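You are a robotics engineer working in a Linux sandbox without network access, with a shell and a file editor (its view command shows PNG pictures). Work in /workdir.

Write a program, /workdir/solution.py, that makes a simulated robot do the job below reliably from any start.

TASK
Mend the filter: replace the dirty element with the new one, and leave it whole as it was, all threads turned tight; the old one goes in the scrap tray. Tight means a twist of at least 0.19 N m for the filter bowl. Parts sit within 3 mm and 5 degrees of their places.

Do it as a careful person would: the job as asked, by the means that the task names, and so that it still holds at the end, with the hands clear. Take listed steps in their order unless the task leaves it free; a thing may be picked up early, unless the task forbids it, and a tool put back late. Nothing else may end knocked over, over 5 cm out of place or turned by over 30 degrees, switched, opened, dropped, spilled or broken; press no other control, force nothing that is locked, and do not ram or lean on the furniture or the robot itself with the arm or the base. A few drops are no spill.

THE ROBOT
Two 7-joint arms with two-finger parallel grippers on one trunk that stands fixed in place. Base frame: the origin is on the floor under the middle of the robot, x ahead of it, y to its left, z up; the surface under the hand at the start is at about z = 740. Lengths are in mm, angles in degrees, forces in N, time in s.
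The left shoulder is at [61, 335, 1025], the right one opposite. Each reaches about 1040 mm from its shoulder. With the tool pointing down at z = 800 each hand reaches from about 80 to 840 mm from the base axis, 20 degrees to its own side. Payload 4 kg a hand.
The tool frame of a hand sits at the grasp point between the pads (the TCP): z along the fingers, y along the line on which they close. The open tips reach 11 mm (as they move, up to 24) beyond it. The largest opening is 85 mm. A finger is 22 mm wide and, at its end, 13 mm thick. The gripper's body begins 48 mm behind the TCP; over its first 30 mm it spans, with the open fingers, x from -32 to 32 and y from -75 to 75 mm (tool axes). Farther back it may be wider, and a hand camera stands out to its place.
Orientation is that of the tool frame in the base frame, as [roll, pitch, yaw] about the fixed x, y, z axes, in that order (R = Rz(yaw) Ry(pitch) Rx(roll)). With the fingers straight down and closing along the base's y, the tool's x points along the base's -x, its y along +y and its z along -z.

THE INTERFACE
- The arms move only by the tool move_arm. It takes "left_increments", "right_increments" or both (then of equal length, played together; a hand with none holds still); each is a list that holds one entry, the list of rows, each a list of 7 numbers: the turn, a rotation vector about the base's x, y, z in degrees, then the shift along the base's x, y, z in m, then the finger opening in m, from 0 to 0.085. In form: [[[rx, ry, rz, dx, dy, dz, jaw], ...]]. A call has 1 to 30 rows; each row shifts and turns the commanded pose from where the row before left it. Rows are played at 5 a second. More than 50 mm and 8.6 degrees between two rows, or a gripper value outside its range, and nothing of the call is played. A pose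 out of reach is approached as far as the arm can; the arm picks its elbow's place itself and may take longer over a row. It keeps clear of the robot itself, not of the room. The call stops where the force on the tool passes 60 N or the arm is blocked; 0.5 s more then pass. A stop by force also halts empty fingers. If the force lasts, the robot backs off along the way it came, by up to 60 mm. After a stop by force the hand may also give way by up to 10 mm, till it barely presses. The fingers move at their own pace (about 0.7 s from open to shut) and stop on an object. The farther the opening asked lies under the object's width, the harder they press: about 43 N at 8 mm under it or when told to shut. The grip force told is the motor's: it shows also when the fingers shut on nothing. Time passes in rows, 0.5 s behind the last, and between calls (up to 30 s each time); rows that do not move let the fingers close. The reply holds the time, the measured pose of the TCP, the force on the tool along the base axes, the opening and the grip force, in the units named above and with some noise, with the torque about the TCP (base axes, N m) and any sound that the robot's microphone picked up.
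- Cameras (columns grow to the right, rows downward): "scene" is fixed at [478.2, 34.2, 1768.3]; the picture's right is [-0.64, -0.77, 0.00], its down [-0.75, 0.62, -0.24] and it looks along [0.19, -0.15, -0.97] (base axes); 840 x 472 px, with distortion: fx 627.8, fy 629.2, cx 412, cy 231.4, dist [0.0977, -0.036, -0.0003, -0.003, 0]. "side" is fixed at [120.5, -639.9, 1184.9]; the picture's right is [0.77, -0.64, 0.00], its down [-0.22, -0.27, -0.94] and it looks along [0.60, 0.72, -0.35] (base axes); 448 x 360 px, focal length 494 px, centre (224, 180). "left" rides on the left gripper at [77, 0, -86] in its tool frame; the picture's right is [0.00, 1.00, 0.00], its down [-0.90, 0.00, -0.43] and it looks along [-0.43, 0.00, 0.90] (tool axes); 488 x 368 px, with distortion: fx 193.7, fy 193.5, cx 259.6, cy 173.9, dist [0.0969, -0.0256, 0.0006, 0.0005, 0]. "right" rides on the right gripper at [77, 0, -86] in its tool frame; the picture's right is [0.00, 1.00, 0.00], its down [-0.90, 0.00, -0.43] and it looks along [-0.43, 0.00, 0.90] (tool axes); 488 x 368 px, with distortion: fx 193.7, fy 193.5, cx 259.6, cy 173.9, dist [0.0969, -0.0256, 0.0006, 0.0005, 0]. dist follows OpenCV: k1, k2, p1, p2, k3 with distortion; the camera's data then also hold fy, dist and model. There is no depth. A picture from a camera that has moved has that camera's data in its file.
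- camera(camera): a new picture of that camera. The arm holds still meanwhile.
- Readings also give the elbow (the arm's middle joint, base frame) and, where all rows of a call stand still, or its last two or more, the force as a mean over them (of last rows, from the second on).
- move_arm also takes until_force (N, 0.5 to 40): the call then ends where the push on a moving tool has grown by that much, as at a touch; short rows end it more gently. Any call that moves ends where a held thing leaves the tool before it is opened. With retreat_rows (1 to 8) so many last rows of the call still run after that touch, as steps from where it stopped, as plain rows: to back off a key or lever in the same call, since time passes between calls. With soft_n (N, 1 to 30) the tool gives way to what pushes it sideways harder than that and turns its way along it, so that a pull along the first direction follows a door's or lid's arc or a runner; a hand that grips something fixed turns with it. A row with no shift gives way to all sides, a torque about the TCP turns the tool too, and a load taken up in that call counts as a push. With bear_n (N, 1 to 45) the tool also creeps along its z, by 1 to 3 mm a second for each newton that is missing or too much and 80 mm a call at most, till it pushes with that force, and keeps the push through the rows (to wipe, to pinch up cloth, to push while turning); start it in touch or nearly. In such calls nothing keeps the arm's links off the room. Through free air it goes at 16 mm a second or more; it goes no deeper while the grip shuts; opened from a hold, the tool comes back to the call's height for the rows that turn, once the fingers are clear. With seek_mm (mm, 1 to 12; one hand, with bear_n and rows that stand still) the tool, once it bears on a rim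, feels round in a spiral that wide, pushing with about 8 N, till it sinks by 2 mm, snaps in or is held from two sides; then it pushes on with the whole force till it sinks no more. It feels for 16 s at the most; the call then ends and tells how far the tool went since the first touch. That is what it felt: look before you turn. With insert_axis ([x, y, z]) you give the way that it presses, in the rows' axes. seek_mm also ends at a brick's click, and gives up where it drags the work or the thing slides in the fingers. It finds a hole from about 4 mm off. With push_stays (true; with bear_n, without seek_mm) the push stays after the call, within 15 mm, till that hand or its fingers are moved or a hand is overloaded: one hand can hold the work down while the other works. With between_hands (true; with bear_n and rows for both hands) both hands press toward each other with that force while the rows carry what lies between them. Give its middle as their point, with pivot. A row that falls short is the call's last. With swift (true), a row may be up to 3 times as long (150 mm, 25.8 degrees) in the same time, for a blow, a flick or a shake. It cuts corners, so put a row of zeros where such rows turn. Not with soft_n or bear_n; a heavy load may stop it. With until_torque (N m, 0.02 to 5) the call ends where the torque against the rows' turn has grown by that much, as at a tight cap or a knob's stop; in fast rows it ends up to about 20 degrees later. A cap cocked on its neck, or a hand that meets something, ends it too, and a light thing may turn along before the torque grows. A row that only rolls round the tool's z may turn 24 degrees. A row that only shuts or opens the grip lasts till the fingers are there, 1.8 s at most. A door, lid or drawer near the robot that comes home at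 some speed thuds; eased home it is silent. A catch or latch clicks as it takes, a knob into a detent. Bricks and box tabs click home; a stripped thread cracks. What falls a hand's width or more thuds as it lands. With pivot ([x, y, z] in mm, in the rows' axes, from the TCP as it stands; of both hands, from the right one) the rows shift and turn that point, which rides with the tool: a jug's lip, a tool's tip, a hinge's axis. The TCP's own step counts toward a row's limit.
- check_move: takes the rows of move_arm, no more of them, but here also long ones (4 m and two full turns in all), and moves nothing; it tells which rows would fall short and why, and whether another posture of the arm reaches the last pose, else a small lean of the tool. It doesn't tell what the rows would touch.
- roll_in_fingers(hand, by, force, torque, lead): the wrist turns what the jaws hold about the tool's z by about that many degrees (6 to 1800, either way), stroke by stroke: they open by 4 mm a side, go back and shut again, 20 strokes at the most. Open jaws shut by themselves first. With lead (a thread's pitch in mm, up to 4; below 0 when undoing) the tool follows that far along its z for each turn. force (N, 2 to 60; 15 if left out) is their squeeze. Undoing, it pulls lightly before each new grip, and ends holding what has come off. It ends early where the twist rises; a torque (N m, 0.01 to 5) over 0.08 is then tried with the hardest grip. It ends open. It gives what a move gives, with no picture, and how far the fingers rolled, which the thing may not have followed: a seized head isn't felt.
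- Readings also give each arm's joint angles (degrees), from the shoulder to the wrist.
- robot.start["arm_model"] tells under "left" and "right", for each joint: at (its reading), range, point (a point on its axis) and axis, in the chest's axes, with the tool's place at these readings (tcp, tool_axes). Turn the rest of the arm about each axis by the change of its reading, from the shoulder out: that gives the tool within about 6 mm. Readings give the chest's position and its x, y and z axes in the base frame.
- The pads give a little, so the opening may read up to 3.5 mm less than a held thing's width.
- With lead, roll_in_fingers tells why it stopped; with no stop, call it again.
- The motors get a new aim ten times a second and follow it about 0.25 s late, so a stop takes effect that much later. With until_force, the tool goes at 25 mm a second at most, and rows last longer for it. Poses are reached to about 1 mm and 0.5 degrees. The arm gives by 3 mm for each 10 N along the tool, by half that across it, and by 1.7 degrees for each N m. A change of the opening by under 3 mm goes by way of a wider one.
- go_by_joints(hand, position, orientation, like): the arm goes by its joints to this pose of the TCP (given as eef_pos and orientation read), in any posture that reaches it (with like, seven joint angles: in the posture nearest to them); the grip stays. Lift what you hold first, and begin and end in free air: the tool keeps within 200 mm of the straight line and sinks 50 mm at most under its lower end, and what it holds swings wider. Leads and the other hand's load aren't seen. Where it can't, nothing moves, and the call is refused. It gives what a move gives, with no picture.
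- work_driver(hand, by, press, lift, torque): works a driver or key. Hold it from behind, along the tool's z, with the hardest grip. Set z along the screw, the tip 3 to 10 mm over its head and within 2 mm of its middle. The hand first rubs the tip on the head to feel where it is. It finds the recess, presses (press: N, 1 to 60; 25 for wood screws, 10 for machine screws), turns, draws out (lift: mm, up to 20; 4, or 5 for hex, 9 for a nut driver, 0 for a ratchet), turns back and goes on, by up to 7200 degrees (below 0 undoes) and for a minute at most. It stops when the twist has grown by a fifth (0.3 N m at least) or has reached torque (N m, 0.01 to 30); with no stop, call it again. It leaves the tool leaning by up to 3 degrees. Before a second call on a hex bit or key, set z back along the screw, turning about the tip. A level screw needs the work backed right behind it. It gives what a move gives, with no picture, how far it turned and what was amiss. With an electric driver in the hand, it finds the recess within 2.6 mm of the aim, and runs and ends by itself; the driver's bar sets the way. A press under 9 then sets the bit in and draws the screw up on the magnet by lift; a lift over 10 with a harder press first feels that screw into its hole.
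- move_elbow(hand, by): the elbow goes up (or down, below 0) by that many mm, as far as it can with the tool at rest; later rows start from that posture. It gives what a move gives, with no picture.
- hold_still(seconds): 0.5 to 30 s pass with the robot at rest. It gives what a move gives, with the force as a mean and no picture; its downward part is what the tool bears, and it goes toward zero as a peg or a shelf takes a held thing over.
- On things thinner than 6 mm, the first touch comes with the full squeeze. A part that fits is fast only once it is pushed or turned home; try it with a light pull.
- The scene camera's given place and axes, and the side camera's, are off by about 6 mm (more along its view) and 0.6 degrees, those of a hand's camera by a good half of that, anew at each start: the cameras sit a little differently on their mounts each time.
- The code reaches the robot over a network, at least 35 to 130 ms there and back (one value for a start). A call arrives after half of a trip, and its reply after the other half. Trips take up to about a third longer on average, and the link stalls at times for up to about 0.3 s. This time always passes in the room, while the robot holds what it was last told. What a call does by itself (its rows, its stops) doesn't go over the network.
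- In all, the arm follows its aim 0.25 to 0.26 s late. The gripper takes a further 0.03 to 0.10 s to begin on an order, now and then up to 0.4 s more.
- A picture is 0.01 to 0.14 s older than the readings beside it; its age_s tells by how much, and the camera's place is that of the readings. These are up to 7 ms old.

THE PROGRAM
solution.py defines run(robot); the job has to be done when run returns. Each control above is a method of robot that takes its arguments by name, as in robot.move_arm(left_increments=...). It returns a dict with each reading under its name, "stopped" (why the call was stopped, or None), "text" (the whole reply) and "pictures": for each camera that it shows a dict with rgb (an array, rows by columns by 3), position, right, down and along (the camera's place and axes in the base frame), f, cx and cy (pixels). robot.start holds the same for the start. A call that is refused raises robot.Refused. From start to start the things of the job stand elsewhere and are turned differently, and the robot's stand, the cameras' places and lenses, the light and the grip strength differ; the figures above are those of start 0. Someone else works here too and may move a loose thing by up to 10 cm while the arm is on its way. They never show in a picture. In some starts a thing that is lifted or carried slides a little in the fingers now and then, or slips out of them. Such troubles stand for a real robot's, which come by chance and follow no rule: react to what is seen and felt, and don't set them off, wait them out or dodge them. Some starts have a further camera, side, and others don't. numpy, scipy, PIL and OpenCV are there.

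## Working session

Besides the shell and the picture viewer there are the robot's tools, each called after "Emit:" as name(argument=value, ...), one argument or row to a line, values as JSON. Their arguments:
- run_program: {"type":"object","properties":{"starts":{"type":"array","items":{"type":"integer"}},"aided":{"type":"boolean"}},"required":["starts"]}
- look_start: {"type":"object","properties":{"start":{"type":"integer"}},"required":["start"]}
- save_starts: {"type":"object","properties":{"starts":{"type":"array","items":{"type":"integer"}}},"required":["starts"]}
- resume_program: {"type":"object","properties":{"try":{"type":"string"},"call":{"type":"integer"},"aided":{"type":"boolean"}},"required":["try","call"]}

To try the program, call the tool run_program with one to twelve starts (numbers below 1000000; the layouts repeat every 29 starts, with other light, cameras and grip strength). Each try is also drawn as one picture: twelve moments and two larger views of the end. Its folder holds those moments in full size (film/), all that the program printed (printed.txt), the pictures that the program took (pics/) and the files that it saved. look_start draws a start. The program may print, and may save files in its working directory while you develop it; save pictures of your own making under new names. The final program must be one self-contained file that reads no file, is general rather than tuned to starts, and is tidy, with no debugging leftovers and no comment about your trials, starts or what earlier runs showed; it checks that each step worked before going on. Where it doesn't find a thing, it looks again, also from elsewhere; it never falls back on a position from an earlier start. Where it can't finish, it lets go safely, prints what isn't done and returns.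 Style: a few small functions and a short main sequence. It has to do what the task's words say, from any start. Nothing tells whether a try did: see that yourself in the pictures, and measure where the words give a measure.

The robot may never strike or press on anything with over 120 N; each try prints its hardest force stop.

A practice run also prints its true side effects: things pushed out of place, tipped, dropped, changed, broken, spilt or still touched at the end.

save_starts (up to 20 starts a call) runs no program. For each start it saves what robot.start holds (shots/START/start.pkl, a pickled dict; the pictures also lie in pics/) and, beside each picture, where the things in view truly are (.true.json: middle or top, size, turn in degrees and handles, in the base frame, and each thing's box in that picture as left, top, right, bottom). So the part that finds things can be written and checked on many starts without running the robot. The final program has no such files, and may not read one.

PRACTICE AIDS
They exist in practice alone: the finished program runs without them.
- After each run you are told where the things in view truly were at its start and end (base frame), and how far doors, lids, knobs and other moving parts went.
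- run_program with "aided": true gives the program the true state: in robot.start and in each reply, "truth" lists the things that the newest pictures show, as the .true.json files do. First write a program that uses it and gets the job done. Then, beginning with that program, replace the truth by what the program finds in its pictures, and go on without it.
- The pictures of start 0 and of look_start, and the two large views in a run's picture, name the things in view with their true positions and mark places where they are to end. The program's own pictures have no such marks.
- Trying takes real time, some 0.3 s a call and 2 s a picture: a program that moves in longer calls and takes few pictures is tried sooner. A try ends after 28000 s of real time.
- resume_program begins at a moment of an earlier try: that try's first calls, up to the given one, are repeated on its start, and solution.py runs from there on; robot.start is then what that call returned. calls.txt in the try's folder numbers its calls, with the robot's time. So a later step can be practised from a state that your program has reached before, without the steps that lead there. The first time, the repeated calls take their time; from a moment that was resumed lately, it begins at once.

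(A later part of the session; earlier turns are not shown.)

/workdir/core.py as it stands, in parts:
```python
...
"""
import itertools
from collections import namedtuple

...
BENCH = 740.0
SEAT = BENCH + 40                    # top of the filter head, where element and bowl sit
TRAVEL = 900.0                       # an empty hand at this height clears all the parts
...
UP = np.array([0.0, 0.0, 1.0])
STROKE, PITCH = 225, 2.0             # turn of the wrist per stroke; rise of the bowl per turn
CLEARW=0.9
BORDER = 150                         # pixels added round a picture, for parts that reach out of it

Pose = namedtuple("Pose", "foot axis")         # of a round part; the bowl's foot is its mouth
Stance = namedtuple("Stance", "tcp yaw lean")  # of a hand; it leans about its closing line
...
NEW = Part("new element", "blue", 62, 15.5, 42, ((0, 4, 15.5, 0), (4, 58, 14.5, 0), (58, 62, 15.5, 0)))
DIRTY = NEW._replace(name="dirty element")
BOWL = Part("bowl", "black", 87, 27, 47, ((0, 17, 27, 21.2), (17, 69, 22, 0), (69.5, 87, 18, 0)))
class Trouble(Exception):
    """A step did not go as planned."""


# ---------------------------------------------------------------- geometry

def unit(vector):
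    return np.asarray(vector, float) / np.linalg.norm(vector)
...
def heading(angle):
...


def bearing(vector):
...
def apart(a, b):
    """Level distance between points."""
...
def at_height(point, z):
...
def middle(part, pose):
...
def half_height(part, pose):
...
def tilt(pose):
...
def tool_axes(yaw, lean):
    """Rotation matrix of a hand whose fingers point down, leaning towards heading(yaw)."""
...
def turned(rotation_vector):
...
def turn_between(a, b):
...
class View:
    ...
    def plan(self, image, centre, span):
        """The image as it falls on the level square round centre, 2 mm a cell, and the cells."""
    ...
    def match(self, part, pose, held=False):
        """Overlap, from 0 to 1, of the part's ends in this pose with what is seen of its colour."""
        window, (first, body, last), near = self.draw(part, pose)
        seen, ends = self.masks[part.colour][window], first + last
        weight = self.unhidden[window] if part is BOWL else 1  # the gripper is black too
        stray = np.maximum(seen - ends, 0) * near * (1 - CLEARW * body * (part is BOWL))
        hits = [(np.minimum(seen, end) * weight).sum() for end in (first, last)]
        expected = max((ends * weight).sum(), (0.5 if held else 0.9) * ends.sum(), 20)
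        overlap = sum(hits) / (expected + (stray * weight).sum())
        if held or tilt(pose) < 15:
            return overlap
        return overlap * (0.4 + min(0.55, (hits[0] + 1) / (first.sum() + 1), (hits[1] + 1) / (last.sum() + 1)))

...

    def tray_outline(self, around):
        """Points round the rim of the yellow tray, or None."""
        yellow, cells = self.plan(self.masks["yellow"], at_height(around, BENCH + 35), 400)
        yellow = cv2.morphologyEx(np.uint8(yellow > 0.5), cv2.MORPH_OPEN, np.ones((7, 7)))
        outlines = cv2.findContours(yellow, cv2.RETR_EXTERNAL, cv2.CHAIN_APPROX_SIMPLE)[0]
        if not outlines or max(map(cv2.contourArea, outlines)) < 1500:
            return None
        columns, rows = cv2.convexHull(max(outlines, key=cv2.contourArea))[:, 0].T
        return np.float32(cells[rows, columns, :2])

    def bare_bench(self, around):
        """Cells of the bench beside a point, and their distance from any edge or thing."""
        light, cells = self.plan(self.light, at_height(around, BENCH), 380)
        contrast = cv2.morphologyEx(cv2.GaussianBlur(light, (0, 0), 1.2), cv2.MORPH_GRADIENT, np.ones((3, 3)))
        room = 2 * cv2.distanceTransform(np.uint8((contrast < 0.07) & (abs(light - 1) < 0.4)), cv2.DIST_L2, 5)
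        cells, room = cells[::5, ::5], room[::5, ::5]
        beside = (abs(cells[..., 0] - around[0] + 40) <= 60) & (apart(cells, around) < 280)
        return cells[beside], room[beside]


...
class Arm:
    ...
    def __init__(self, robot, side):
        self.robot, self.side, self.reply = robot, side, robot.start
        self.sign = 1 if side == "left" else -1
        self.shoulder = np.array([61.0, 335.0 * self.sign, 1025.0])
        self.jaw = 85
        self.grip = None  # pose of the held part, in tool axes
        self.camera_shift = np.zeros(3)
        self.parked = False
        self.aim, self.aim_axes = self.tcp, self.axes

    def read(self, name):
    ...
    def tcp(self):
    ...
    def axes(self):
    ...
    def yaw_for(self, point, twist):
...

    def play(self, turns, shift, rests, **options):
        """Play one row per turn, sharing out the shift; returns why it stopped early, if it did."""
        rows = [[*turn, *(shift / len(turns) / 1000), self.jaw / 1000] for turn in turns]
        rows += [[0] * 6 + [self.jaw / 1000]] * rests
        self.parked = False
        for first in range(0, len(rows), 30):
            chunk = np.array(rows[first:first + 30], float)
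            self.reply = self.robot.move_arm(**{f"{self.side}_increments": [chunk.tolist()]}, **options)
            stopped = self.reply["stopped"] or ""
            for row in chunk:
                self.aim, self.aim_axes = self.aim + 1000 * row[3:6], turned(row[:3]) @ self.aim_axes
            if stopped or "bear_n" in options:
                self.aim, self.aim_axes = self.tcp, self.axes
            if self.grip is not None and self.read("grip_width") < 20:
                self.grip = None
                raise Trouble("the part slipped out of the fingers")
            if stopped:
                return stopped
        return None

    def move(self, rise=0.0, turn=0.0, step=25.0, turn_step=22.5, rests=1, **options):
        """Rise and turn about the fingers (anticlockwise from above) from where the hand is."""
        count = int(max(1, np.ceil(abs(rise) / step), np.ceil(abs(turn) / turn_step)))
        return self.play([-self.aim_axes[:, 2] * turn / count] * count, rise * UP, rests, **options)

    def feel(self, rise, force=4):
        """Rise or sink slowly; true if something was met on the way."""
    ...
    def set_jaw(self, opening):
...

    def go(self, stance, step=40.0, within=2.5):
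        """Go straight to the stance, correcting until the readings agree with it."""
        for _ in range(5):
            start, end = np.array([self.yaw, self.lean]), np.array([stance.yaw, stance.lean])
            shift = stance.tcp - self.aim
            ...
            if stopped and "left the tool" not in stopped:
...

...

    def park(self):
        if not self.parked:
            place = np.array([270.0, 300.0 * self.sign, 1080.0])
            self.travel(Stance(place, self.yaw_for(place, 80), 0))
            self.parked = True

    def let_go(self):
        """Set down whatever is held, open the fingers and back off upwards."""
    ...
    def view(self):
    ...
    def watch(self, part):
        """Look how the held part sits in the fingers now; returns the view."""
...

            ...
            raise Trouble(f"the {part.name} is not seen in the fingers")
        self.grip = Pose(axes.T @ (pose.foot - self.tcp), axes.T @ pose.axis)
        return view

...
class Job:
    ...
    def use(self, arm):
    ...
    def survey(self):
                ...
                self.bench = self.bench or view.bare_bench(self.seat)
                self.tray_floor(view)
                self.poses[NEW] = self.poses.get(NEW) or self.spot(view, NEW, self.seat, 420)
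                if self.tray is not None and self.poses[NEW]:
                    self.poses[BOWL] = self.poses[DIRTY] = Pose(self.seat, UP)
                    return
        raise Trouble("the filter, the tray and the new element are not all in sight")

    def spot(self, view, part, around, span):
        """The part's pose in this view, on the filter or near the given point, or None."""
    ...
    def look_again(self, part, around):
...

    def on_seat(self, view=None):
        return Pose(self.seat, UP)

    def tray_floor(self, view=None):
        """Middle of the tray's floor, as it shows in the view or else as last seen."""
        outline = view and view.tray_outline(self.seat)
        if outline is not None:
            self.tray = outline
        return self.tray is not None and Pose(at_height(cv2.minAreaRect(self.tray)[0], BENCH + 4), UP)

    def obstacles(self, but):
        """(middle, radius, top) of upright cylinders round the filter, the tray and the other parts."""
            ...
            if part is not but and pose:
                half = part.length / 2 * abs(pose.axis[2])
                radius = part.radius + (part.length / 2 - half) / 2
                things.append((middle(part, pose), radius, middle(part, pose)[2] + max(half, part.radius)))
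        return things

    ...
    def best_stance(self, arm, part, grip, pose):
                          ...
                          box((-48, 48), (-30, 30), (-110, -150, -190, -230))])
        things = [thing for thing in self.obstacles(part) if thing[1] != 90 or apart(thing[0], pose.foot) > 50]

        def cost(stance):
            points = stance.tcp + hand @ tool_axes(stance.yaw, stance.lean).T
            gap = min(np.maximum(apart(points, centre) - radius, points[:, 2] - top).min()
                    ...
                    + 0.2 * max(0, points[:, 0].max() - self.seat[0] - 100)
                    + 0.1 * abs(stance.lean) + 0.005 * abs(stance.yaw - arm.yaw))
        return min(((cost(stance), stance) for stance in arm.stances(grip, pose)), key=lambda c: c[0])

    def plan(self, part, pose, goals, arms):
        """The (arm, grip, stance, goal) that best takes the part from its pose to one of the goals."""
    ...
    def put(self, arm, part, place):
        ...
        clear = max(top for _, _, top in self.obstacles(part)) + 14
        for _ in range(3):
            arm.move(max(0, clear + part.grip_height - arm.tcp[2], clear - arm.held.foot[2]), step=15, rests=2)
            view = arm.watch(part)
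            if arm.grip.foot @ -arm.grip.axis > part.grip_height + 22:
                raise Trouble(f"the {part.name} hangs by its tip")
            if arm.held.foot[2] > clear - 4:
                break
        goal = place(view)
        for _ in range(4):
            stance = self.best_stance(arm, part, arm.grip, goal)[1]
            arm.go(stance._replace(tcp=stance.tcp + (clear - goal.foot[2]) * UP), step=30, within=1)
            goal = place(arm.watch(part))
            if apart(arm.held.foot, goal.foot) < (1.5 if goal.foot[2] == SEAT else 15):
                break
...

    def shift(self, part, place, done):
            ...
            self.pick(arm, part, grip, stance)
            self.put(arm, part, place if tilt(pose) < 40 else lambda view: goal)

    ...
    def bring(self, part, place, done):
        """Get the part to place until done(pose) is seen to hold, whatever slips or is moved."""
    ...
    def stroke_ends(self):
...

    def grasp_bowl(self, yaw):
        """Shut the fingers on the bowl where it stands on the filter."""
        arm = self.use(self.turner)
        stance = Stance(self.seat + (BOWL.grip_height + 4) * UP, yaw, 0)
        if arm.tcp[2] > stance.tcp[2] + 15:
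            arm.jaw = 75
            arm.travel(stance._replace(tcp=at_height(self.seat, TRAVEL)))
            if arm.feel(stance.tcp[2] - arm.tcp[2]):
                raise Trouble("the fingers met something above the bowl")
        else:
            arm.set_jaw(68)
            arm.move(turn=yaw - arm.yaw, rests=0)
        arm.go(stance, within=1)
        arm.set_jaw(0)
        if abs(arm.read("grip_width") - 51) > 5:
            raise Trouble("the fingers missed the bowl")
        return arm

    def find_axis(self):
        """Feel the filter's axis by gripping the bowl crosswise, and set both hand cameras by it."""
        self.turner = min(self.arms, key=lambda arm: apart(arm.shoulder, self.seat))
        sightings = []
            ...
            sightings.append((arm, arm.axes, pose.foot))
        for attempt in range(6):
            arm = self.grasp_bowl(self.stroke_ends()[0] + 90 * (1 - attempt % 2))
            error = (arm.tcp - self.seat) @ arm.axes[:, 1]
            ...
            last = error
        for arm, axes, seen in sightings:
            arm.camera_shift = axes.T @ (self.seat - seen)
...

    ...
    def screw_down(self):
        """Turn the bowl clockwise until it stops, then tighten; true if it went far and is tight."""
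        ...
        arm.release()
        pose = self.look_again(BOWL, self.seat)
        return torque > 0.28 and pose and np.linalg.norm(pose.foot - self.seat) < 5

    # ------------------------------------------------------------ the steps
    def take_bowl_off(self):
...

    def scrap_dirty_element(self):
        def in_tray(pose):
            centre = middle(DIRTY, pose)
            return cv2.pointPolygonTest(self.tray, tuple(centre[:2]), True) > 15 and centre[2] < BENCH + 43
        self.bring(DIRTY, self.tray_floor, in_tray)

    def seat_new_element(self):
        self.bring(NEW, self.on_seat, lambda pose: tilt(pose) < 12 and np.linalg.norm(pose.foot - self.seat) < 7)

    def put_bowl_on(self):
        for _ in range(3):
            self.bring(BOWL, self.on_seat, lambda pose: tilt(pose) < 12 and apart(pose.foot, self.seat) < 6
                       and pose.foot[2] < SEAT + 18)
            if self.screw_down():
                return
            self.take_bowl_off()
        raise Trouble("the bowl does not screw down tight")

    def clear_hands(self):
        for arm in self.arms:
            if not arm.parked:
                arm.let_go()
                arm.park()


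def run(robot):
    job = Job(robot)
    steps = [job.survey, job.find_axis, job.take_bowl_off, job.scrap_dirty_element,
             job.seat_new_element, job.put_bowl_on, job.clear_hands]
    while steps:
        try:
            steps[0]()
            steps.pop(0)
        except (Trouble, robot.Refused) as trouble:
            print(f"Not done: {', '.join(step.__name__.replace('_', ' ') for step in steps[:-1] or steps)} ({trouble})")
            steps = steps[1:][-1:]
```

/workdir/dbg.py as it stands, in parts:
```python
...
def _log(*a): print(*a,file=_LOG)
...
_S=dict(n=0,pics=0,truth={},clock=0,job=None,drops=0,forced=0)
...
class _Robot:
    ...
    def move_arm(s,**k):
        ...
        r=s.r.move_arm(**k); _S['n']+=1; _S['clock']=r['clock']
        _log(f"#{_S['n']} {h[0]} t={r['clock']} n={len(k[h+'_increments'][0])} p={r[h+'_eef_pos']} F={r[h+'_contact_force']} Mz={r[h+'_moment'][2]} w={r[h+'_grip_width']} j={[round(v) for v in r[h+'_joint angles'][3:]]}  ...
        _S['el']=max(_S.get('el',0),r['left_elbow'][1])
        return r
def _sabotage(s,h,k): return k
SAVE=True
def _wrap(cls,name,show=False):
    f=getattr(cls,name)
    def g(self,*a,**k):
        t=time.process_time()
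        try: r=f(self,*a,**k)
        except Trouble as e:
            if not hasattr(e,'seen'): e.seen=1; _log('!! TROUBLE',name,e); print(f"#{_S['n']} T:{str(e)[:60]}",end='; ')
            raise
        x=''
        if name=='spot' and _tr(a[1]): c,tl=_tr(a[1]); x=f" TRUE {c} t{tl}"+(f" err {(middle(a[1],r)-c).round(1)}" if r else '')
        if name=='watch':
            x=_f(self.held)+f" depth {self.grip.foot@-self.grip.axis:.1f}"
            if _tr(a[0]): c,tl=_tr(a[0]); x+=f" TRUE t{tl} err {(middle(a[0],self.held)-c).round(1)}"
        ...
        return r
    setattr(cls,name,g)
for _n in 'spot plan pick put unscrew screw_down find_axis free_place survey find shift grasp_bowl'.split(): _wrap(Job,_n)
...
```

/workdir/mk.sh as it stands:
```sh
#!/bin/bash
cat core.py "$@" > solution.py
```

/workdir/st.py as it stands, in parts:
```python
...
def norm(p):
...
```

View /workdir/v/a.png

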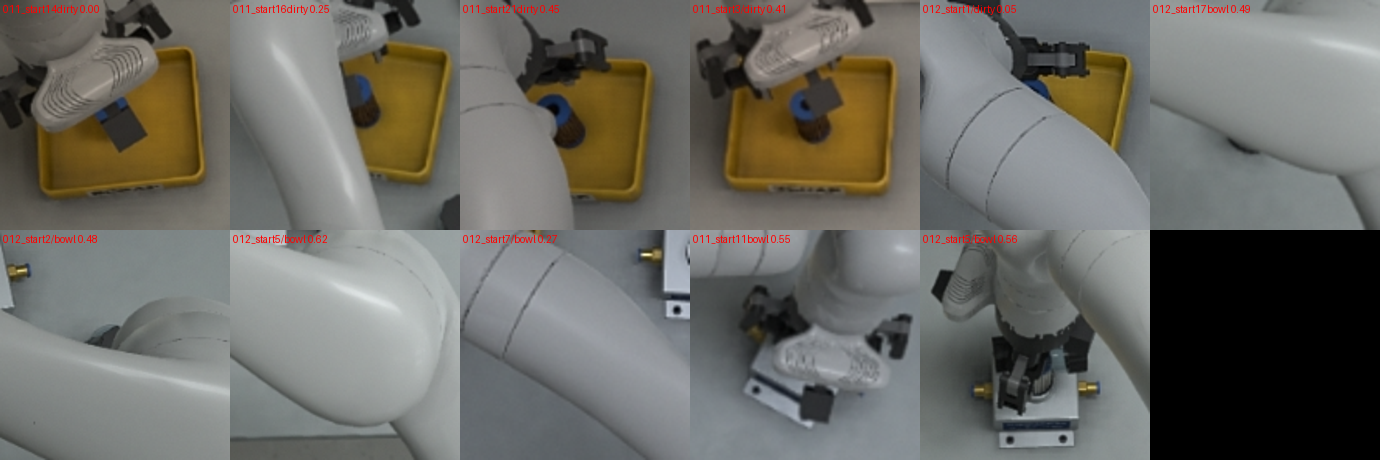

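```bash
cd /workdir && cat > ed.py <<'E'
class Ed:
    def __init__(s,f='core.py'): s.f=f; s.s=open(f).read()
    def rep(s,a,b):
        assert s.s.count(a)==1,(s.s.count(a),a)
        s.s=s.s.replace(a,b)
    def between(s,a,b,new):
        assert s.s.count(a)==1,(s.s.count(a),a)
        i=s.s.index(a); j=s.s.index(b,i) if b else len(s.s); s.s=s.s[:i]+new+s.s[j:]
    def save(s): open(s.f,'w').write(s.s)
E
python3 - <<'E'
from ed import Ed
e=Ed()
e.rep('CLEARW=0.9\n','')
e.rep('(1 - CLEARW * body * (part is BOWL))','(1 - 0.9 * body * (part is BOWL))')
e.rep('if held or tilt(pose) < 15:','if held or part is not BOWL and tilt(pose) == 0:')
e.rep('''    """A step did not go as planned."""
''','''    """A step did not go as planned."""


class OutOfReach(Trouble):
    """The arm cannot follow the way it was given."""
''')
e.between('    def play(self','    def move(self','''    def play(self, turns, shift, rests, **options):
        """Play one row per turn, sharing out the shift; returns why it was stopped, if it was."""
        rows = [[*turn, *(shift / len(turns) / 1000), self.jaw / 1000] for turn in turns]
        rows += [[0] * 6 + [self.jaw / 1000]] * rests
        self.parked = False
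        for first in range(0, len(rows), 30):
            chunk = np.array(rows[first:first + 30], float)
            self.reply = self.robot.move_arm(**{f"{self.side}_increments": [chunk.tolist()]}, **options)
            stopped, self.short = self.reply["stopped"], "out of reach" in self.reply["text"]
            for row in chunk:
                self.aim, self.aim_axes = self.aim + 1000 * row[3:6], turned(row[:3]) @ self.aim_axes
            if stopped or self.short or "bear_n" in options:
                self.aim, self.aim_axes = self.tcp, self.axes
            if self.grip is not None and self.read("grip_width") < 20:
                self.grip = None
                raise Trouble("the part slipped out of the fingers")
            if stopped or self.short:
                break
        return stopped

''')
e.rep('''        self.parked = False
        self.aim,''','''        self.parked = False
        self.short = False  # whether the last move fell short of its aim
        self.aim,''')
e.between('    def go(self','    def park(self','''    def glide(self, stance, step):
        """One straight move to the stance."""
        start, end = np.array([self.yaw, self.lean]), np.array([stance.yaw, stance.lean])
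        shift = stance.tcp - self.aim
        skew = turn_between(self.aim_axes, tool_axes(*start))
        count = int(np.ceil(max(1, np.linalg.norm(shift) / step, (np.linalg.norm(end - start) + np.linalg.norm(skew)) / 7.5)))
        way = [turned((share - 1) * skew) @ tool_axes(*(start + share * (end - start)))
               for share in np.linspace(0, 1, count + 1)]
        stopped = self.play([turn_between(a, b) for a, b in zip(way, way[1:])], shift, 2)
        if stopped and "left the tool" not in stopped:
            raise Trouble(stopped)

    def go(self, stance, step=40.0, within=2.5):
        """Go straight to the stance, correcting until the readings agree with it."""
        for _ in range(4):
            self.glide(stance, step)
            miss = self.tcp - stance.tcp
            askew = np.linalg.norm(turn_between(self.axes, tool_axes(stance.yaw, stance.lean)))
            if np.linalg.norm(miss[:2]) < within and abs(miss[2]) < max(within, 2.5) and askew < 1.2:
                return
            if self.short:
                break
            if np.linalg.norm(self.aim - stance.tcp) < 0.01:
                self.aim = self.aim + miss * (1 if np.linalg.norm(miss) > 2.5 else 0.5)
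                self.aim_axes = self.axes if askew > 1.2 else self.aim_axes
        if np.linalg.norm(miss) > max(within, 4) or askew > 3:
            raise OutOfReach("the hand cannot get there")

    def cross(self, stance, **pace):
        """Go to a stance above the parts; where that way is out of reach, turn nearer to the body."""
        try:
            self.go(stance, **pace)
        except OutOfReach:
            outward = heading(bearing(self.tcp + stance.tcp - 2 * self.shoulder))
            near = at_height(self.shoulder + 540 * outward, max(self.tcp[2], stance.tcp[2]))
            self.glide(Stance(near, self.yaw, self.lean), 30)
            self.raise_elbow()
            self.glide(Stance(near, self.yaw, 0), 30)
            self.glide(Stance(near, stance.yaw, 0), 30)
            self.go(stance, **pace)

    def raise_elbow(self):
        self.reply = self.robot.move_elbow(hand=self.side, by=200)
        self.aim, self.aim_axes = self.tcp, self.axes

    def travel(self, stance):
        """Bring the empty hand to the stance, passing above all the parts."""
        if apart(self.tcp, stance.tcp) > 15 or abs(self.yaw - stance.yaw) + abs(self.lean - stance.lean) > 15:
            if self.tcp[2] < TRAVEL - 10:
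                self.move(TRAVEL - self.tcp[2])
            self.cross(stance._replace(tcp=at_height(stance.tcp, max(stance.tcp[2], TRAVEL))), within=6)
        if np.linalg.norm(self.tcp - stance.tcp) > 6:
            self.go(stance, step=20, within=6)

''')
e.between('    def on_seat(self','    def obstacles','''    def on_seat(self, view=None):
        return Pose(self.seat, UP)

    def tray_floor(self, view=None):
        """Middle of the tray's floor, as it shows in the view or else as last seen."""
        self.tray = view and view.tray_rim(self.seat) or self.tray
        return Pose(at_height(self.tray[0], BENCH + 4), UP)

''')
e.between('    def tray_outline(self','    def bare_bench','''    def tray_rim(self, around):
        """The yellow tray's rim as (middle, size, angle), or None."""
        yellow, cells = self.plan(self.masks["yellow"], at_height(around, BENCH + 35), 400)
        yellow = cv2.morphologyEx(np.uint8(yellow > 0.5), cv2.MORPH_OPEN, np.ones((7, 7)))
        outlines = cv2.findContours(yellow, cv2.RETR_EXTERNAL, cv2.CHAIN_APPROX_SIMPLE)[0]
        if not outlines or max(map(cv2.contourArea, outlines)) < 1500:
            return None
        columns, rows = max(outlines, key=cv2.contourArea)[:, 0].T
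        return cv2.minAreaRect(np.float32(cells[rows, columns, :2]))

''')
e.rep('''                self.tray_floor(view)
                self.poses[NEW] = self.poses.get(NEW) or self.spot(view, NEW, self.seat, 420)
                if self.tray is not None and self.poses[NEW]:
                    self.poses[BOWL] = self.poses[DIRTY] = Pose(self.seat, UP)
                    return
''','''                self.tray = self.tray or view.tray_rim(self.seat)
                self.poses[BOWL] = self.poses[DIRTY] = self.on_seat()
                self.poses[NEW] = self.poses.get(NEW) or self.spot(view, NEW, self.seat, 420)
                if self.tray and self.poses[NEW]:
                    return
''')
e.rep('''                half = part.length / 2 * abs(pose.axis[2])
                radius = part.radius + (part.length / 2 - half) / 2
                things.append((middle(part, pose), radius, middle(part, pose)[2] + max(half, part.radius)))
''','''                radius = part.radius + part.length / 4 * (1 - abs(pose.axis[2]))
                things.append((middle(part, pose), radius, middle(part, pose)[2] + half_height(part, pose)))
''')
e.rep('if thing[1] != 90 or apart(thing[0], pose.foot) > 50]','if apart(thing[0], pose.foot) > 6]')
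e.rep('''            view = arm.watch(part)
            if arm.grip''','''            arm.watch(part)
            if arm.grip''')
e.rep('goal = place(view)\n','goal = place()\n')
e.rep('arm.go(stance._replace(tcp=stance.tcp + (clear - goal.foot[2]) * UP), step=30, within=1)','arm.cross(stance._replace(tcp=stance.tcp + (clear - goal.foot[2]) * UP), step=30, within=1)')
e.rep("else lambda view: goal)","else lambda view=None: goal)")
e.between('    def grasp_bowl(self','    def find_axis','''    def grasp_bowl(self, yaw):
        """Shut the fingers on the bowl where it stands on the filter."""
        arm = self.use(self.turner)
        stance = Stance(self.seat + (BOWL.grip_height + 4) * UP, yaw, 0)
        if np.linalg.norm(arm.tcp - stance.tcp) > 15:
            above = Stance(at_height(self.seat, TRAVEL - 4), arm.yaw_for(self.seat, 120), 0)
            arm.jaw = 75
            arm.travel(above)
            arm.raise_elbow()
            arm.go(above)
            if arm.feel(stance.tcp[2] - arm.tcp[2]):
                raise Trouble("the fingers met something above the bowl")
        arm.set_jaw(68)
        arm.move(turn=yaw - arm.yaw, rests=0)
        arm.go(stance, within=1)
        arm.set_jaw(0)
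        if abs(arm.read("grip_width") - 51) > 5:
            raise Trouble("the fingers missed the bowl")
        return arm

''')
e.between('        for attempt in range(6):\n            arm = self.grasp_bowl','        for arm, axes, seen','''        for _ in range(3):
            before = self.seat
            for turn in (90, 0):
                arm = self.grasp_bowl(self.stroke_ends()[0] + turn)
                across = arm.axes[:, 1]
                self.seat = at_height(self.seat + (arm.tcp - self.seat) @ across * across, SEAT)
            if apart(self.seat, before) < 3:
                break
''')
e.rep('''        pose = self.look_again(BOWL, self.seat)
        return torque > 0.28 and pose and np.linalg.norm(pose.foot - self.seat) < 5
''','''        return torque > 0.28
''')
e.between('    def scrap_dirty_element',None,'''    def scrap_dirty_element(self):
        def in_tray(pose):
            centre = middle(DIRTY, pose)
            return cv2.pointPolygonTest(cv2.boxPoints(self.tray), tuple(centre[:2]), True) > 12 and centre[2] < BENCH + 43
        self.bring(DIRTY, self.tray_floor, in_tray)

    def seat_new_element(self):
        self.bring(NEW, self.on_seat, lambda pose: tilt(pose) < 12 and np.linalg.norm(pose.foot - self.seat) < 8)

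    def put_bowl_on(self):
        for attempt in range(3):
            if attempt:
                self.take_bowl_off()
                self.seat_new_element()
            self.bring(BOWL, self.on_seat, lambda pose: tilt(pose) < 12 and apart(pose.foot, self.seat) < 6
                       and pose.foot[2] < SEAT + 18)
            if self.screw_down():
                return
        raise Trouble("the bowl does not screw down tight")

    def clear_hands(self):
        """Set down what is held and draw both hands back, as far as they can go."""
        for arm in self.arms:
            with contextlib.suppress(Trouble, self.robot.Refused):
                if not arm.parked:
                    arm.let_go()
                    arm.park()


def run(robot):
    job = Job(robot)
    steps = [job.survey, job.find_axis, job.take_bowl_off, job.scrap_dirty_element,
             job.seat_new_element, job.put_bowl_on]
    try:
        while steps:
            steps[0]()
            steps.pop(0)
    except (Trouble, robot.Refused) as trouble:
        print(f"Not done: {', '.join(step.__name__.replace('_', ' ') for step in steps)} ({trouble})")
    job.clear_hands()
''')
e.rep('import itertools\n','import contextlib\nimport itertools\n')
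e.save()
d=Ed('dbg.py')
d.rep("def _sabotage","""    def move_elbow(s,**k):
        h=k['hand']; r=s.r.move_elbow(**k); _S['n']+=1
        _log(f"#{_S['n']} elbow t={r['clock']} p={r[h+'_eef_pos']} el={r[h+'_elbow']} j={[round(v) for v in r[h+'_joint angles']]} {r['stopped']}"); return r
def _sabotage""")
d.rep("{(r['stopped'] or '')[:75]}","{(r['stopped'] or '')[:75]}{'SHORT' if 'out of reach' in r['text'] else ''}")
d.rep("x=f\" TRUE {c} t{tl}\"","x=f\" s={self.score:.2f} TRUE {c} t{tl}\"")
d.rep("    setattr(cls,name,g)","    g.__name__=name; setattr(cls,name,g)")
d.save()
E
./mk.sh dbg.py; python3 -c "import solution"; rm -f log.txt
```

```text
(no output)
```

Emit:
run_program(
  starts=[4,14,3,5,11,23],
  aided=true,
)

```text
start 4: the program ran to its end; ended at 360 s after 177 calls; force stops 0; side effects: none; picture: runs/016_start4/film.png
truly, at the start (base frame, mm): new element middle [637.0, -134.0, 771.0], turned -27.0 degrees; filter bowl middle [585.0, -40.0, 824.0], turned -90.0 degrees; dirty element middle [585.0, -40.0, 811.0], turned -90.0 degrees; scrap tray top [595.0, 200.0, 744.0], turned -90.0 degrees; scrap tray middle [595.0, 200.0, 757.0], turned -90.0 degrees; leaflet middle [897.0, -49.0, 873.0], turned -84.0 degrees
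truly, at the end (base frame, mm): new element middle [585.0, -40.0, 811.0], turned -33.0 degrees; filter bowl middle [585.0, -40.0, 824.0], turned -46.0 degrees; dirty element middle [592.0, 200.0, 775.0], turned -84.0 degrees; scrap tray top [595.0, 200.0, 744.0], turned -90.0 degrees
calls 177 pics 19 t 360.1 el 352 cpu 23

start 14: the program ran to its end; ended at 342 s after 177 calls; force stops 0; side effects: none; picture: runs/016_start14/film.png
truly, at the start (base frame, mm): new element middle [654.0, 87.0, 771.0], turned -14.0 degrees; filter bowl middle [685.0, 10.0, 824.0], turned -90.0 degrees; dirty element middle [685.0, 10.0, 811.0], turned -90.0 degrees; scrap tray top [695.0, 250.0, 744.0], turned -90.0 degrees; scrap tray middle [695.0, 250.0, 757.0], turned -90.0 degrees
truly, at the end (base frame, mm): new element middle [685.0, 10.0, 811.0], turned -62.0 degrees; filter bowl middle [685.0, 10.0, 824.0], turned -48.0 degrees; dirty element middle [697.0, 265.0, 775.0], turned -84.0 degrees; scrap tray top [695.0, 250.0, 744.0], turned -90.0 degrees
calls 177 pics 20 t 342.0 el 314 cpu 26

start 3: the program ran to its end; ended at 346 s after 186 calls; force stops 0; side effects: none; picture: runs/016_start3/film.png
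truly, at the start (base frame, mm): new element middle [537.0, 145.0, 771.0], turned -43.0 degrees; filter bowl middle [535.0, 60.0, 824.0], turned -90.0 degrees; dirty element middle [535.0, 60.0, 811.0], turned -90.0 degrees; scrap tray top [545.0, 300.0, 744.0], turned -90.0 degrees; scrap tray middle [545.0, 300.0, 757.0], turned -90.0 degrees
truly, at the end (base frame, mm): new element middle [535.0, 60.0, 811.0], turned -56.0 degrees; filter bowl middle [535.0, 60.0, 824.0], turned -41.0 degrees; dirty element middle [546.0, 313.0, 775.0], turned -102.0 degrees; scrap tray top [545.0, 300.0, 744.0], turned -90.0 degrees; scrap tray middle [545.0, 300.0, 757.0], turned -90.0 degrees; blue vee block middle [415.0, -560.0, 755.0], turned -84.0 degrees
#73 T:the dirty element hangs by its tip; calls 186 pics 23 t 346.2 el 379 cpu 24

start 5: the program ran to its end; ended at 308 s after 158 calls; force stops 0; side effects: none; picture: runs/016_start5/film.png
truly, at the start (base frame, mm): new element middle [573.0, -132.0, 771.0], turned 66.0 degrees; filter bowl middle [585.0, -40.0, 824.0], turned -90.0 degrees; dirty element middle [585.0, -40.0, 811.0], turned -90.0 degrees; scrap tray top [595.0, 200.0, 744.0], turned -90.0 degrees; scrap tray middle [595.0, 200.0, 757.0], turned -90.0 degrees
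truly, at the end (base frame, mm): new element middle [585.0, -40.0, 811.0], turned 73.0 degrees; filter bowl middle [585.0, -40.0, 824.0], turned -64.0 degrees; dirty element middle [587.0, 191.0, 775.0], turned -85.0 degrees; scrap tray top [595.0, 200.0, 744.0], turned -90.0 degrees
calls 158 pics 18 t 307.7 el 328 cpu 20

start 11: the program ran to its end; ended at 396 s after 213 calls; force stops 0; side effects: none; picture: runs/016_start11/film.png
truly, at the start (base frame, mm): new element middle [422.0, -52.0, 771.0], turned -158.0 degrees; filter bowl middle [585.0, 10.0, 824.0], turned -90.0 degrees; dirty element middle [585.0, 10.0, 811.0], turned -90.0 degrees; scrap tray top [595.0, 250.0, 744.0], turned -90.0 degrees; scrap tray middle [595.0, 250.0, 757.0], turned -90.0 degrees; leaflet middle [875.0, 149.0, 873.0], turned -87.0 degrees
truly, at the end (base frame, mm): new element middle [585.0, 9.0, 811.0], turned -162.0 degrees; filter bowl middle [585.0, 10.0, 824.0], turned -174.0 degrees; dirty element middle [598.0, 263.0, 775.0], turned -80.0 degrees; scrap tray top [595.0, 250.0, 744.0], turned -90.0 degrees
#64 T:the bowl hangs by its tip; calls 213 pics 23 t 396.1 el 461 cpu 26

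start 23: the program ran to its end; ended at 326 s after 173 calls; force stops 0; side effects: none; picture: runs/016_start23/film.png
truly, at the start (base frame, mm): new element middle [613.0, -170.0, 771.0], turned 51.0 degrees; filter bowl middle [585.0, -40.0, 824.0], turned -90.0 degrees; dirty element middle [585.0, -40.0, 811.0], turned -90.0 degrees; scrap tray top [595.0, 200.0, 744.0], turned -90.0 degrees; scrap tray middle [595.0, 200.0, 757.0], turned -90.0 degrees
truly, at the end (base frame, mm): new element middle [585.0, -40.0, 811.0], turned 50.0 degrees; filter bowl middle [585.0, -40.0, 824.0], turned -45.0 degrees; dirty element middle [588.0, 187.0, 775.0], turned -85.0 degrees
calls 173 pics 18 t 326.2 el 332 cpu 22
```

```bash
cd /workdir && grep -E "elbow" runs/016_start{11,14}/log.txt | cut -c1-170 | head; echo; grep -nE "el=4[0-9][0-9]" runs/016_start11/log.txt | cut -c1-150 | head -5; echo; grep -E "^  > (spot|watch|plan|free|screw)|!!|SHORT" runs/016_start11/log.txt | cut -c1-170
```

```text
runs/016_start11/log.txt:#10 elbow t=24.4 p=[582.9, 12.7, 901.1] el=[338.7, 180.8, 1303.1] j=[29, 48, -5, 60, 4, 72, 58] None
runs/016_start11/log.txt:#71 elbow t=133.9 p=[583.9, 11.7, 901.3] el=[315.2, 144.8, 1305.0] j=[37, 48, 13, 60, -10, 73, 67] None
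runs/016_start11/log.txt:#162 elbow t=302.9 p=[586.9, 8.0, 899.9] el=[309.3, 129.1, 1299.0] j=[40, 49, 20, 59, -16, 74, 70] None
runs/016_start14/log.txt:#10 elbow t=26.2 p=[685.6, 6.7, 900.5] el=[416.1, 165.3, 1177.0] j=[26, 69, -11, 15, 10, 96, 59] None
runs/016_start14/log.txt:#129 elbow t=245.9 p=[685.8, 11.0, 899.9] el=[404.3, 146.0, 1184.2] j=[29, 68, 16, 18, -15, 95, 63] None

201:#141 l t=261.4 n=25 p=[269.2,299.4,1079.4] F=[0.4,0.4,-0.8] Mz=-0.03 w=85.3 j=[113,12,84,80] el=458 

  > spot  new element  420 -> [426.0 -55.1 740.0 t0 h0]  s=0.91 TRUE [422. -52. 771.] t0 err [ 4.  -3.1  0. ] cpu 1.1
  > plan bowl [587.1 5.8 780.0 t0 h0]   -> (right [0.0 0.0 47.0 t180 h0] <587 6 827 y-77 l-0> [587.1 5.8 780.0 t0 h0])  cpu 0.2
  > plan bowl [587.7 12.3 780.0 t0 h0]   -> (left [0.0 0.0 47.0 t180 h0] <588 12 827 y64 l-0> [587.7 12.3 780.0 t0 h0])  cpu 0.2
  > watch bowl ->  [583.2 10.0 822.4 t0 h35] depth 80.3 TRUE t2 err [-2.7  0.1 -1.1] cpu 0.6
!! TROUBLE put the bowl hangs by its tip
  > spot  bowl  170 -> [583.6 11.2 784.9 t0 h0]  s=0.78 TRUE [585.  10. 830.] t0 err [-1.4  1.2 -1.6] cpu 1.3
  > watch bowl ->  [583.5 10.9 860.2 t1 h-110] depth 43.3 TRUE t0 err [-2.7  0.2  1.7] cpu 0.9
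  > free_place bowl None -> [517.1 -174.2 740.0 t0 h0]  cpu 0.0
  > watch bowl ->  [516.9 -174.2 855.8 t0 h104] depth 42.9 TRUE t1 err [-2.1  1.   2.3] cpu 0.5
  > spot  new element  130 -> [419.9 -49.7 740.0 t0 h0]  s=0.89 TRUE [422. -52. 771.] t0 err [-2.1  2.3  0. ] cpu 0.4
  > free_place bowl  -> [517.1 -174.2 740.0 t0 h0]  cpu 0.4
  > spot  bowl  170 -> [519.2 -174.2 740.0 t0 h0]  s=0.74 TRUE [ 520. -176.  783.] t0 err [-0.8  1.8  0.5] cpu 2.7
  > plan dirty element [585.0 9.8 780.0 t0 h0]   -> (left [0.0 0.0 42.0 t180 h0] <585 10 822 y243 l-0> [598.1 241.8 744.0 t0 h0])  cpu 0.3
  > spot  dirty element  170 -> [583.9 12.0 781.4 t0 h0]  s=0.80 TRUE [585.  10. 811.] t0 err [-1.1  2.   1.4] cpu 0.8
  > plan dirty element [583.9 12.0 781.4 t0 h0]   -> (left [0.0 0.0 42.0 t180 h0] <584 12 823 y243 l-0> [598.1 241.8 744.0 t0 h0])  cpu 0.2
  > watch dirty element ->  [580.3 11.4 841.2 t0 h50] depth 41.8 TRUE t0 err [-1.5  1.6  1.2] cpu 0.5
  > watch dirty element ->  [597.6 240.8 841.7 t1 h52] depth 42.2 TRUE t1 err [-2.1  0.2  0.7] cpu 0.4
  > watch dirty element ->  [595.4 264.1 842.9 t0 h-22] depth 42.1 TRUE t2 err [-1.4  0.1  0.9] cpu 0.4
  > spot  dirty element  170 -> [596.4 263.2 740.0 t0 h0]  s=0.80 TRUE [598. 263. 775.] t0 err [-1.6  0.2 -4. ] cpu 0.4
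  > plan new element [419.9 -49.7 740.0 t0 h0]   -> (left [0.0 0.0 42.0 t180 h0] <420 -50 782 y243 l-0> [585.0 9.8 780.0 t0 h0])  cpu 0.3
  > spot  new element  170 -> [420.3 -51.3 740.0 t0 h0]  s=0.94 TRUE [422. -52. 771.] t0 err [-1.7  0.7  0. ] cpu 0.7
  > plan new element [420.3 -51.3 740.0 t0 h0]   -> (left [0.0 0.0 42.0 t180 h0] <420 -51 782 y243 l-0> [585.0 9.8 780.0 t0 h0])  cpu 0.1
  > watch new element ->  [418.8 -49.4 843.4 t0 h105] depth 40.1 TRUE t1 err [-1.2  1.8  0.4] cpu 0.4
  > watch new element ->  [584.2 9.8 842.5 t0 h131] depth 39.7 TRUE t1 err [-1.9  1.   1.5] cpu 0.4
  > watch new element ->  [584.4 10.5 808.2 t0 h-148] depth 39.7 TRUE t1 err [-1.8  1.3  1.2] cpu 0.4
  > spot  new element  170 -> [583.2 10.4 778.8 t0 h0]  s=0.83 TRUE [585.   9. 811.] t0 err [-1.8  1.4 -1.2] cpu 0.8
  > plan bowl [519.2 -174.2 740.0 t0 h0]   -> (left [0.0 0.0 47.0 t180 h0] <519 -174 787 y242 l-0> [585.0 9.8 780.0 t0 h0])  cpu 0.3
  > spot  bowl  170 -> [596.1 -140.7 740.0 t0 h0]  s=0.83 TRUE [ 597. -143.  783.] t0 err [-0.9  2.3  0.5] cpu 1.2
  > plan bowl [596.1 -140.7 740.0 t0 h0]   -> (right [0.0 0.0 47.0 t180 h0] <596 -141 787 y-75 l-0> [585.0 9.8 780.0 t0 h0])  cpu 0.2
  > spot  bowl  170 -> [596.9 -143.7 740.0 t0 h0]  s=0.74 TRUE [ 597. -143.  783.] t0 err [-0.1 -0.7  0.5] cpu 1.5
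  > plan bowl [596.9 -143.7 740.0 t0 h0]   -> (right [0.0 0.0 47.0 t180 h0] <597 -144 787 y-75 l-0> [585.0 9.8 780.0 t0 h0])  cpu 0.1
  > watch bowl ->  [597.3 -143.4 854.2 t1 h-71] depth 46.1 TRUE t0 err [ 0.6 -1.3  1.7] cpu 0.6
  > watch bowl ->  [585.5 9.5 854.9 t0 h166] depth 46.7 TRUE t1 err [ 0.4 -1.5  1.4] cpu 0.7
  > spot  bowl  170 -> [584.8 9.0 786.0 t0 h0]  s=0.76 TRUE [585.  10. 830.] t0 err [-0.2 -1.  -0.5] cpu 2.0
  > screw_down -> True  cpu 0.2
```

```bash
cd /workdir && python3 - <<'E'
from ed import Ed
e=Ed()
e.between('    def cross(self','    def raise_elbow','''    def cross(self, stance, **pace):
        """Go to a stance above the parts; a wide or hard turn is made where the arm has room."""
        if abs(stance.yaw - self.yaw) < 100:
            with contextlib.suppress(OutOfReach):
                return self.go(stance, **pace)
        place = np.array([450.0, 150.0 * self.sign, max(self.tcp[2], stance.tcp[2])])
        self.glide(Stance(place, self.yaw, 0), 30)
        self.glide(Stance(place, stance.yaw, 0), 30)
        self.raise_elbow()
        self.go(stance, **pace)

''')
e.rep("self.travel(Stance(place, self.yaw_for(place, 80), 0))","self.travel(Stance(place, self.yaw_for(place, EASY_TWIST), 0))")
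e.rep("place = np.array([270.0, 300.0 * self.sign, 1080.0])","place = np.array([270.0, 270.0 * self.sign, 1080.0])")
e.rep("arm.yaw_for(self.seat, 120), 0)","arm.yaw_for(self.seat, EASY_TWIST), 0)")
e.rep("BORDER = 150 ","EASY_TWIST = 95                      # of the wrist: the hand camera stands out sideways\nBORDER = 150 ")
e.rep("0.005 * abs(stance.yaw - arm.yaw))","0.005 * abs(stance.yaw - handy))")
e.rep('''        def cost(stance):
''','''        handy = arm.yaw if arm.grip else arm.yaw_for(pose.foot, EASY_TWIST)

        def cost(stance):
''')
e.rep("(1.5 if goal.foot[2] == SEAT else 15)","(1.5 if goal.foot[2] == SEAT else 25)")
e.rep("self.grip = Pose(axes.T @ (pose.foot - self.tcp), axes.T @ pose.axis)","self.grip = Pose(axes.T @ (pose.foot - self.tcp) * [1, 0, 1], axes.T @ pose.axis)  # the fingers centre it")
e.save()
d=Ed('dbg.py')
d.rep("def _sabotage(s,h,k): return k","""DROP={}
def _sabotage(s,h,k):
    j=_S['job']; rows=k[h+'_increments'][0]
    if not DROP or j.arm.grip is None or len(rows)<5 or len(k)>1 or not any(abs(r[3])+abs(r[4])>.004 for r in rows): return k
    if 'rng' not in _S: _S['rng']=np.random.default_rng(zlib.crc32(s.start['pictures']['scene']['rgb'].tobytes())+SEED); _S['seen']=set()
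    key=_S['part']
    if key in _S['seen']: return k
    _S['seen'].add(key)
    if _S['rng'].random()>DROP.get(key,0): return k
    i=int(_S['rng'].integers(0,len(rows)-2)); rows=[list(r) for r in rows]
    for r in rows[i:i+2]: r[6]=(j.arm.read('grip_width')+14)/1000
    rows+=[[0]*7]*3; _log('!! SABOTAGE',key,i,len(rows)); print('drop',key,end='; ')
    return {h+'_increments':[rows[:30]]}
SEED=0""")
d.rep("        t=time.process_time()\n","""        t=time.process_time()
        if name=='put': _S['part']=a[1].name.split()[0]+('2' if a[2]==self.on_seat and a[1] is BOWL else '')
""")
d.save()
E
echo "DROP=dict(dirty=1,new=1)" > d1.py; ./mk.sh dbg.py d1.py; python3 -c "import solution"; rm -f log.txt
```

```text
(no output)
```

Emit:
run_program(
  starts=[0,1,2,6,7,8],
  aided=true,
)

```text
start 0: the program ran to its end; ended at 562 s after 274 calls; force stops 0; side effects: none; picture: runs/017_start0/film.png
truly, at the start (base frame, mm): new element middle [577.0, -261.0, 771.0], turned -91.0 degrees; filter bowl middle [685.0, -40.0, 824.0], turned -90.0 degrees; dirty element middle [685.0, -40.0, 811.0], turned -90.0 degrees; scrap tray top [695.0, 200.0, 744.0], turned -90.0 degrees; scrap tray middle [695.0, 200.0, 757.0], turned -90.0 degrees
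truly, at the end (base frame, mm): new element middle [685.0, -40.0, 811.0], turned 122.0 degrees; filter bowl middle [685.0, -40.0, 824.0], turned -51.0 degrees; dirty element middle [699.0, 198.0, 775.0], turned -112.0 degrees; scrap tray top [695.0, 200.0, 744.0], turned -90.0 degrees
drop dirty; #84 T:the part slipped out of the fingers; drop new; #162 T:the part slipped out of the fingers; calls 274 pics 38 t 561.5 el 401 cpu 44

start 1: the program ran to its end; ended at 365 s after 192 calls; force stops 0; side effects: none; picture: runs/017_start1/film.png
truly, at the start (base frame, mm): new element middle [568.0, -145.0, 771.0], turned 159.0 degrees; filter bowl middle [635.0, -40.0, 824.0], turned -90.0 degrees; dirty element middle [635.0, -40.0, 811.0], turned -90.0 degrees; scrap tray top [645.0, 200.0, 744.0], turned -90.0 degrees; scrap tray middle [645.0, 200.0, 757.0], turned -90.0 degrees
truly, at the end (base frame, mm): new element middle [565.0, -296.0, 756.0], turned 81.0 degrees; filter bowl middle [667.0, -270.0, 783.0], turned -50.0 degrees; dirty element middle [649.0, 185.0, 775.0], turned -86.0 degrees; scrap tray top [645.0, 200.0, 744.0], turned -90.0 degrees
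drop dirty; #74 T:the part slipped out of the fingers; drop new; #91 T:the part slipped out of the fingers; #102 T:the hand cannot get there; #110 T:the hand cannot get there; #119 T:the hand cannot get there; #128 T:the hand cannot get there; #136 T:the hand cannot get there; #144 T:the hand cannot get there; #153 T:the hand cannot get there; #161 T:the hand cannot get there; #169 T:the hand cannot get there; #177 T:the hand cannot get there; #186 T:the hand cannot get there; Not done: seat new element, put bowl on (the hand cannot get there)
calls 192 pics 25 t 364.9 el 429 cpu 38

start 2: the program ran to its end; ended at 575 s after 308 calls; force stops 0; side effects: af old was dropped, not set down; picture: runs/017_start2/film.png
truly, at the start (base frame, mm): new element middle [678.0, -101.0, 771.0], turned -71.0 degrees; filter bowl middle [585.0, -40.0, 824.0], turned -90.0 degrees; dirty element middle [585.0, -40.0, 811.0], turned -90.0 degrees; scrap tray top [595.0, 200.0, 744.0], turned -90.0 degrees; scrap tray middle [595.0, 200.0, 757.0], turned -90.0 degrees
truly, at the end (base frame, mm): new element middle [661.0, -51.0, 757.0], turned -126.0 degrees; filter bowl middle [494.0, -205.0, 783.0], turned -17.0 degrees; dirty element middle [587.0, 231.0, 760.0], turned 0.0 degrees; scrap tray top [595.0, 200.0, 744.0], turned -90.0 degrees
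#63 T:the part slipped out of the fingers; #100 T:the bowl is not seen in the fingers; drop dirty; #130 T:the part slipped out of the fingers; drop new; #147 T:the part slipped out of the fingers; #163 T:the new element is not in sight; #177 T:the new element is not in sight; #191 T:the new element is not in sight; #205 T:the new element is not in sight; #219 T:the new element is not in sight; #233 T:the new element is not in sight; #247 T:the new element is not in sight; #261 T:the new element is not in sight; #275 T:the new element is not in sight; #289 T:the new element is not in sight; #303 T:the new element is not in sight; Not done: seat new element, put bowl on (the new element is not in sight)
calls 308 pics 90 t 574.7 el 390 cpu 119

start 6: the program ran to its end; ended at 413 s after 207 calls; force stops 0; side effects: none; picture: runs/017_start6/film.png
truly, at the start (base frame, mm): new element middle [511.0, -182.0, 771.0], turned 12.0 degrees; filter bowl middle [585.0, 10.0, 824.0], turned -90.0 degrees; dirty element middle [585.0, 10.0, 811.0], turned -90.0 degrees; scrap tray top [595.0, 250.0, 744.0], turned -90.0 degrees; scrap tray middle [595.0, 250.0, 757.0], turned -90.0 degrees; leaflet middle [857.0, -30.0, 873.0], turned -76.0 degrees
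truly, at the end (base frame, mm): new element middle [585.0, 10.0, 811.0], turned 28.0 degrees; filter bowl middle [585.0, 10.0, 824.0], turned -59.0 degrees; dirty element middle [591.0, 245.0, 775.0], turned -98.0 degrees; scrap tray top [595.0, 250.0, 744.0], turned -90.0 degrees
drop dirty; #81 T:the part slipped out of the fingers; drop new; #95 T:the part slipped out of the fingers; calls 207 pics 24 t 412.9 el 336 cpu 32

start 7: the program ran to its end; ended at 428 s after 222 calls; force stops 0; side effects: none; picture: runs/017_start7/film.png
truly, at the start (base frame, mm): new element middle [479.0, -115.0, 771.0], turned 71.0 degrees; filter bowl middle [585.0, -40.0, 824.0], turned -90.0 degrees; dirty element middle [585.0, -40.0, 811.0], turned -90.0 degrees; scrap tray top [595.0, 200.0, 744.0], turned -90.0 degrees; scrap tray middle [595.0, 200.0, 757.0], turned -90.0 degrees
truly, at the end (base frame, mm): new element middle [585.0, -40.0, 811.0], turned 58.0 degrees; filter bowl middle [585.0, -40.0, 824.0], turned -49.0 degrees; dirty element middle [588.0, 198.0, 775.0], turned -89.0 degrees
drop dirty; #76 T:the part slipped out of the fingers; drop new; #109 T:the part slipped out of the fingers; calls 222 pics 29 t 427.5 el 385 cpu 35

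start 8: the program ran to its end; ended at 375 s after 210 calls; force stops 0; side effects: none; picture: runs/017_start8/film.png
truly, at the start (base frame, mm): new element middle [647.0, -58.0, 771.0], turned -87.0 degrees; filter bowl middle [535.0, 60.0, 824.0], turned -90.0 degrees; dirty element middle [535.0, 60.0, 811.0], turned -90.0 degrees; scrap tray top [545.0, 300.0, 744.0], turned -90.0 degrees; scrap tray middle [545.0, 300.0, 757.0], turned -90.0 degrees
truly, at the end (base frame, mm): new element middle [597.0, -58.0, 756.0], turned -68.0 degrees; filter bowl middle [492.0, -121.0, 783.0], turned -44.0 degrees; dirty element middle [545.0, 273.0, 775.0], turned -96.0 degrees; scrap tray top [545.0, 300.0, 744.0], turned -90.0 degrees; scrap tray middle [545.0, 300.0, 757.0], turned -90.0 degrees
drop dirty; #89 T:the part slipped out of the fingers; drop new; #104 T:the part slipped out of the fingers; #116 T:the fingers met something above the new element; #124 T:the fingers met something above the new element; #132 T:the fingers met something above the new element; #141 T:the fingers met something above the new element; #150 T:the fingers met something above the new element; #158 T:the fingers met something above the new element; #166 T:the fingers met something above the new element; #175 T:the fingers met something above the new element; #184 T:the fingers met something above the new element; #192 T:the fingers met something above the new element; #200 T:the fingers met something above the new element; Not done: seat new element, put bowl on (the fingers met something above the new element)
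calls 210 pics 34 t 374.8 el 487 cpu 48
```

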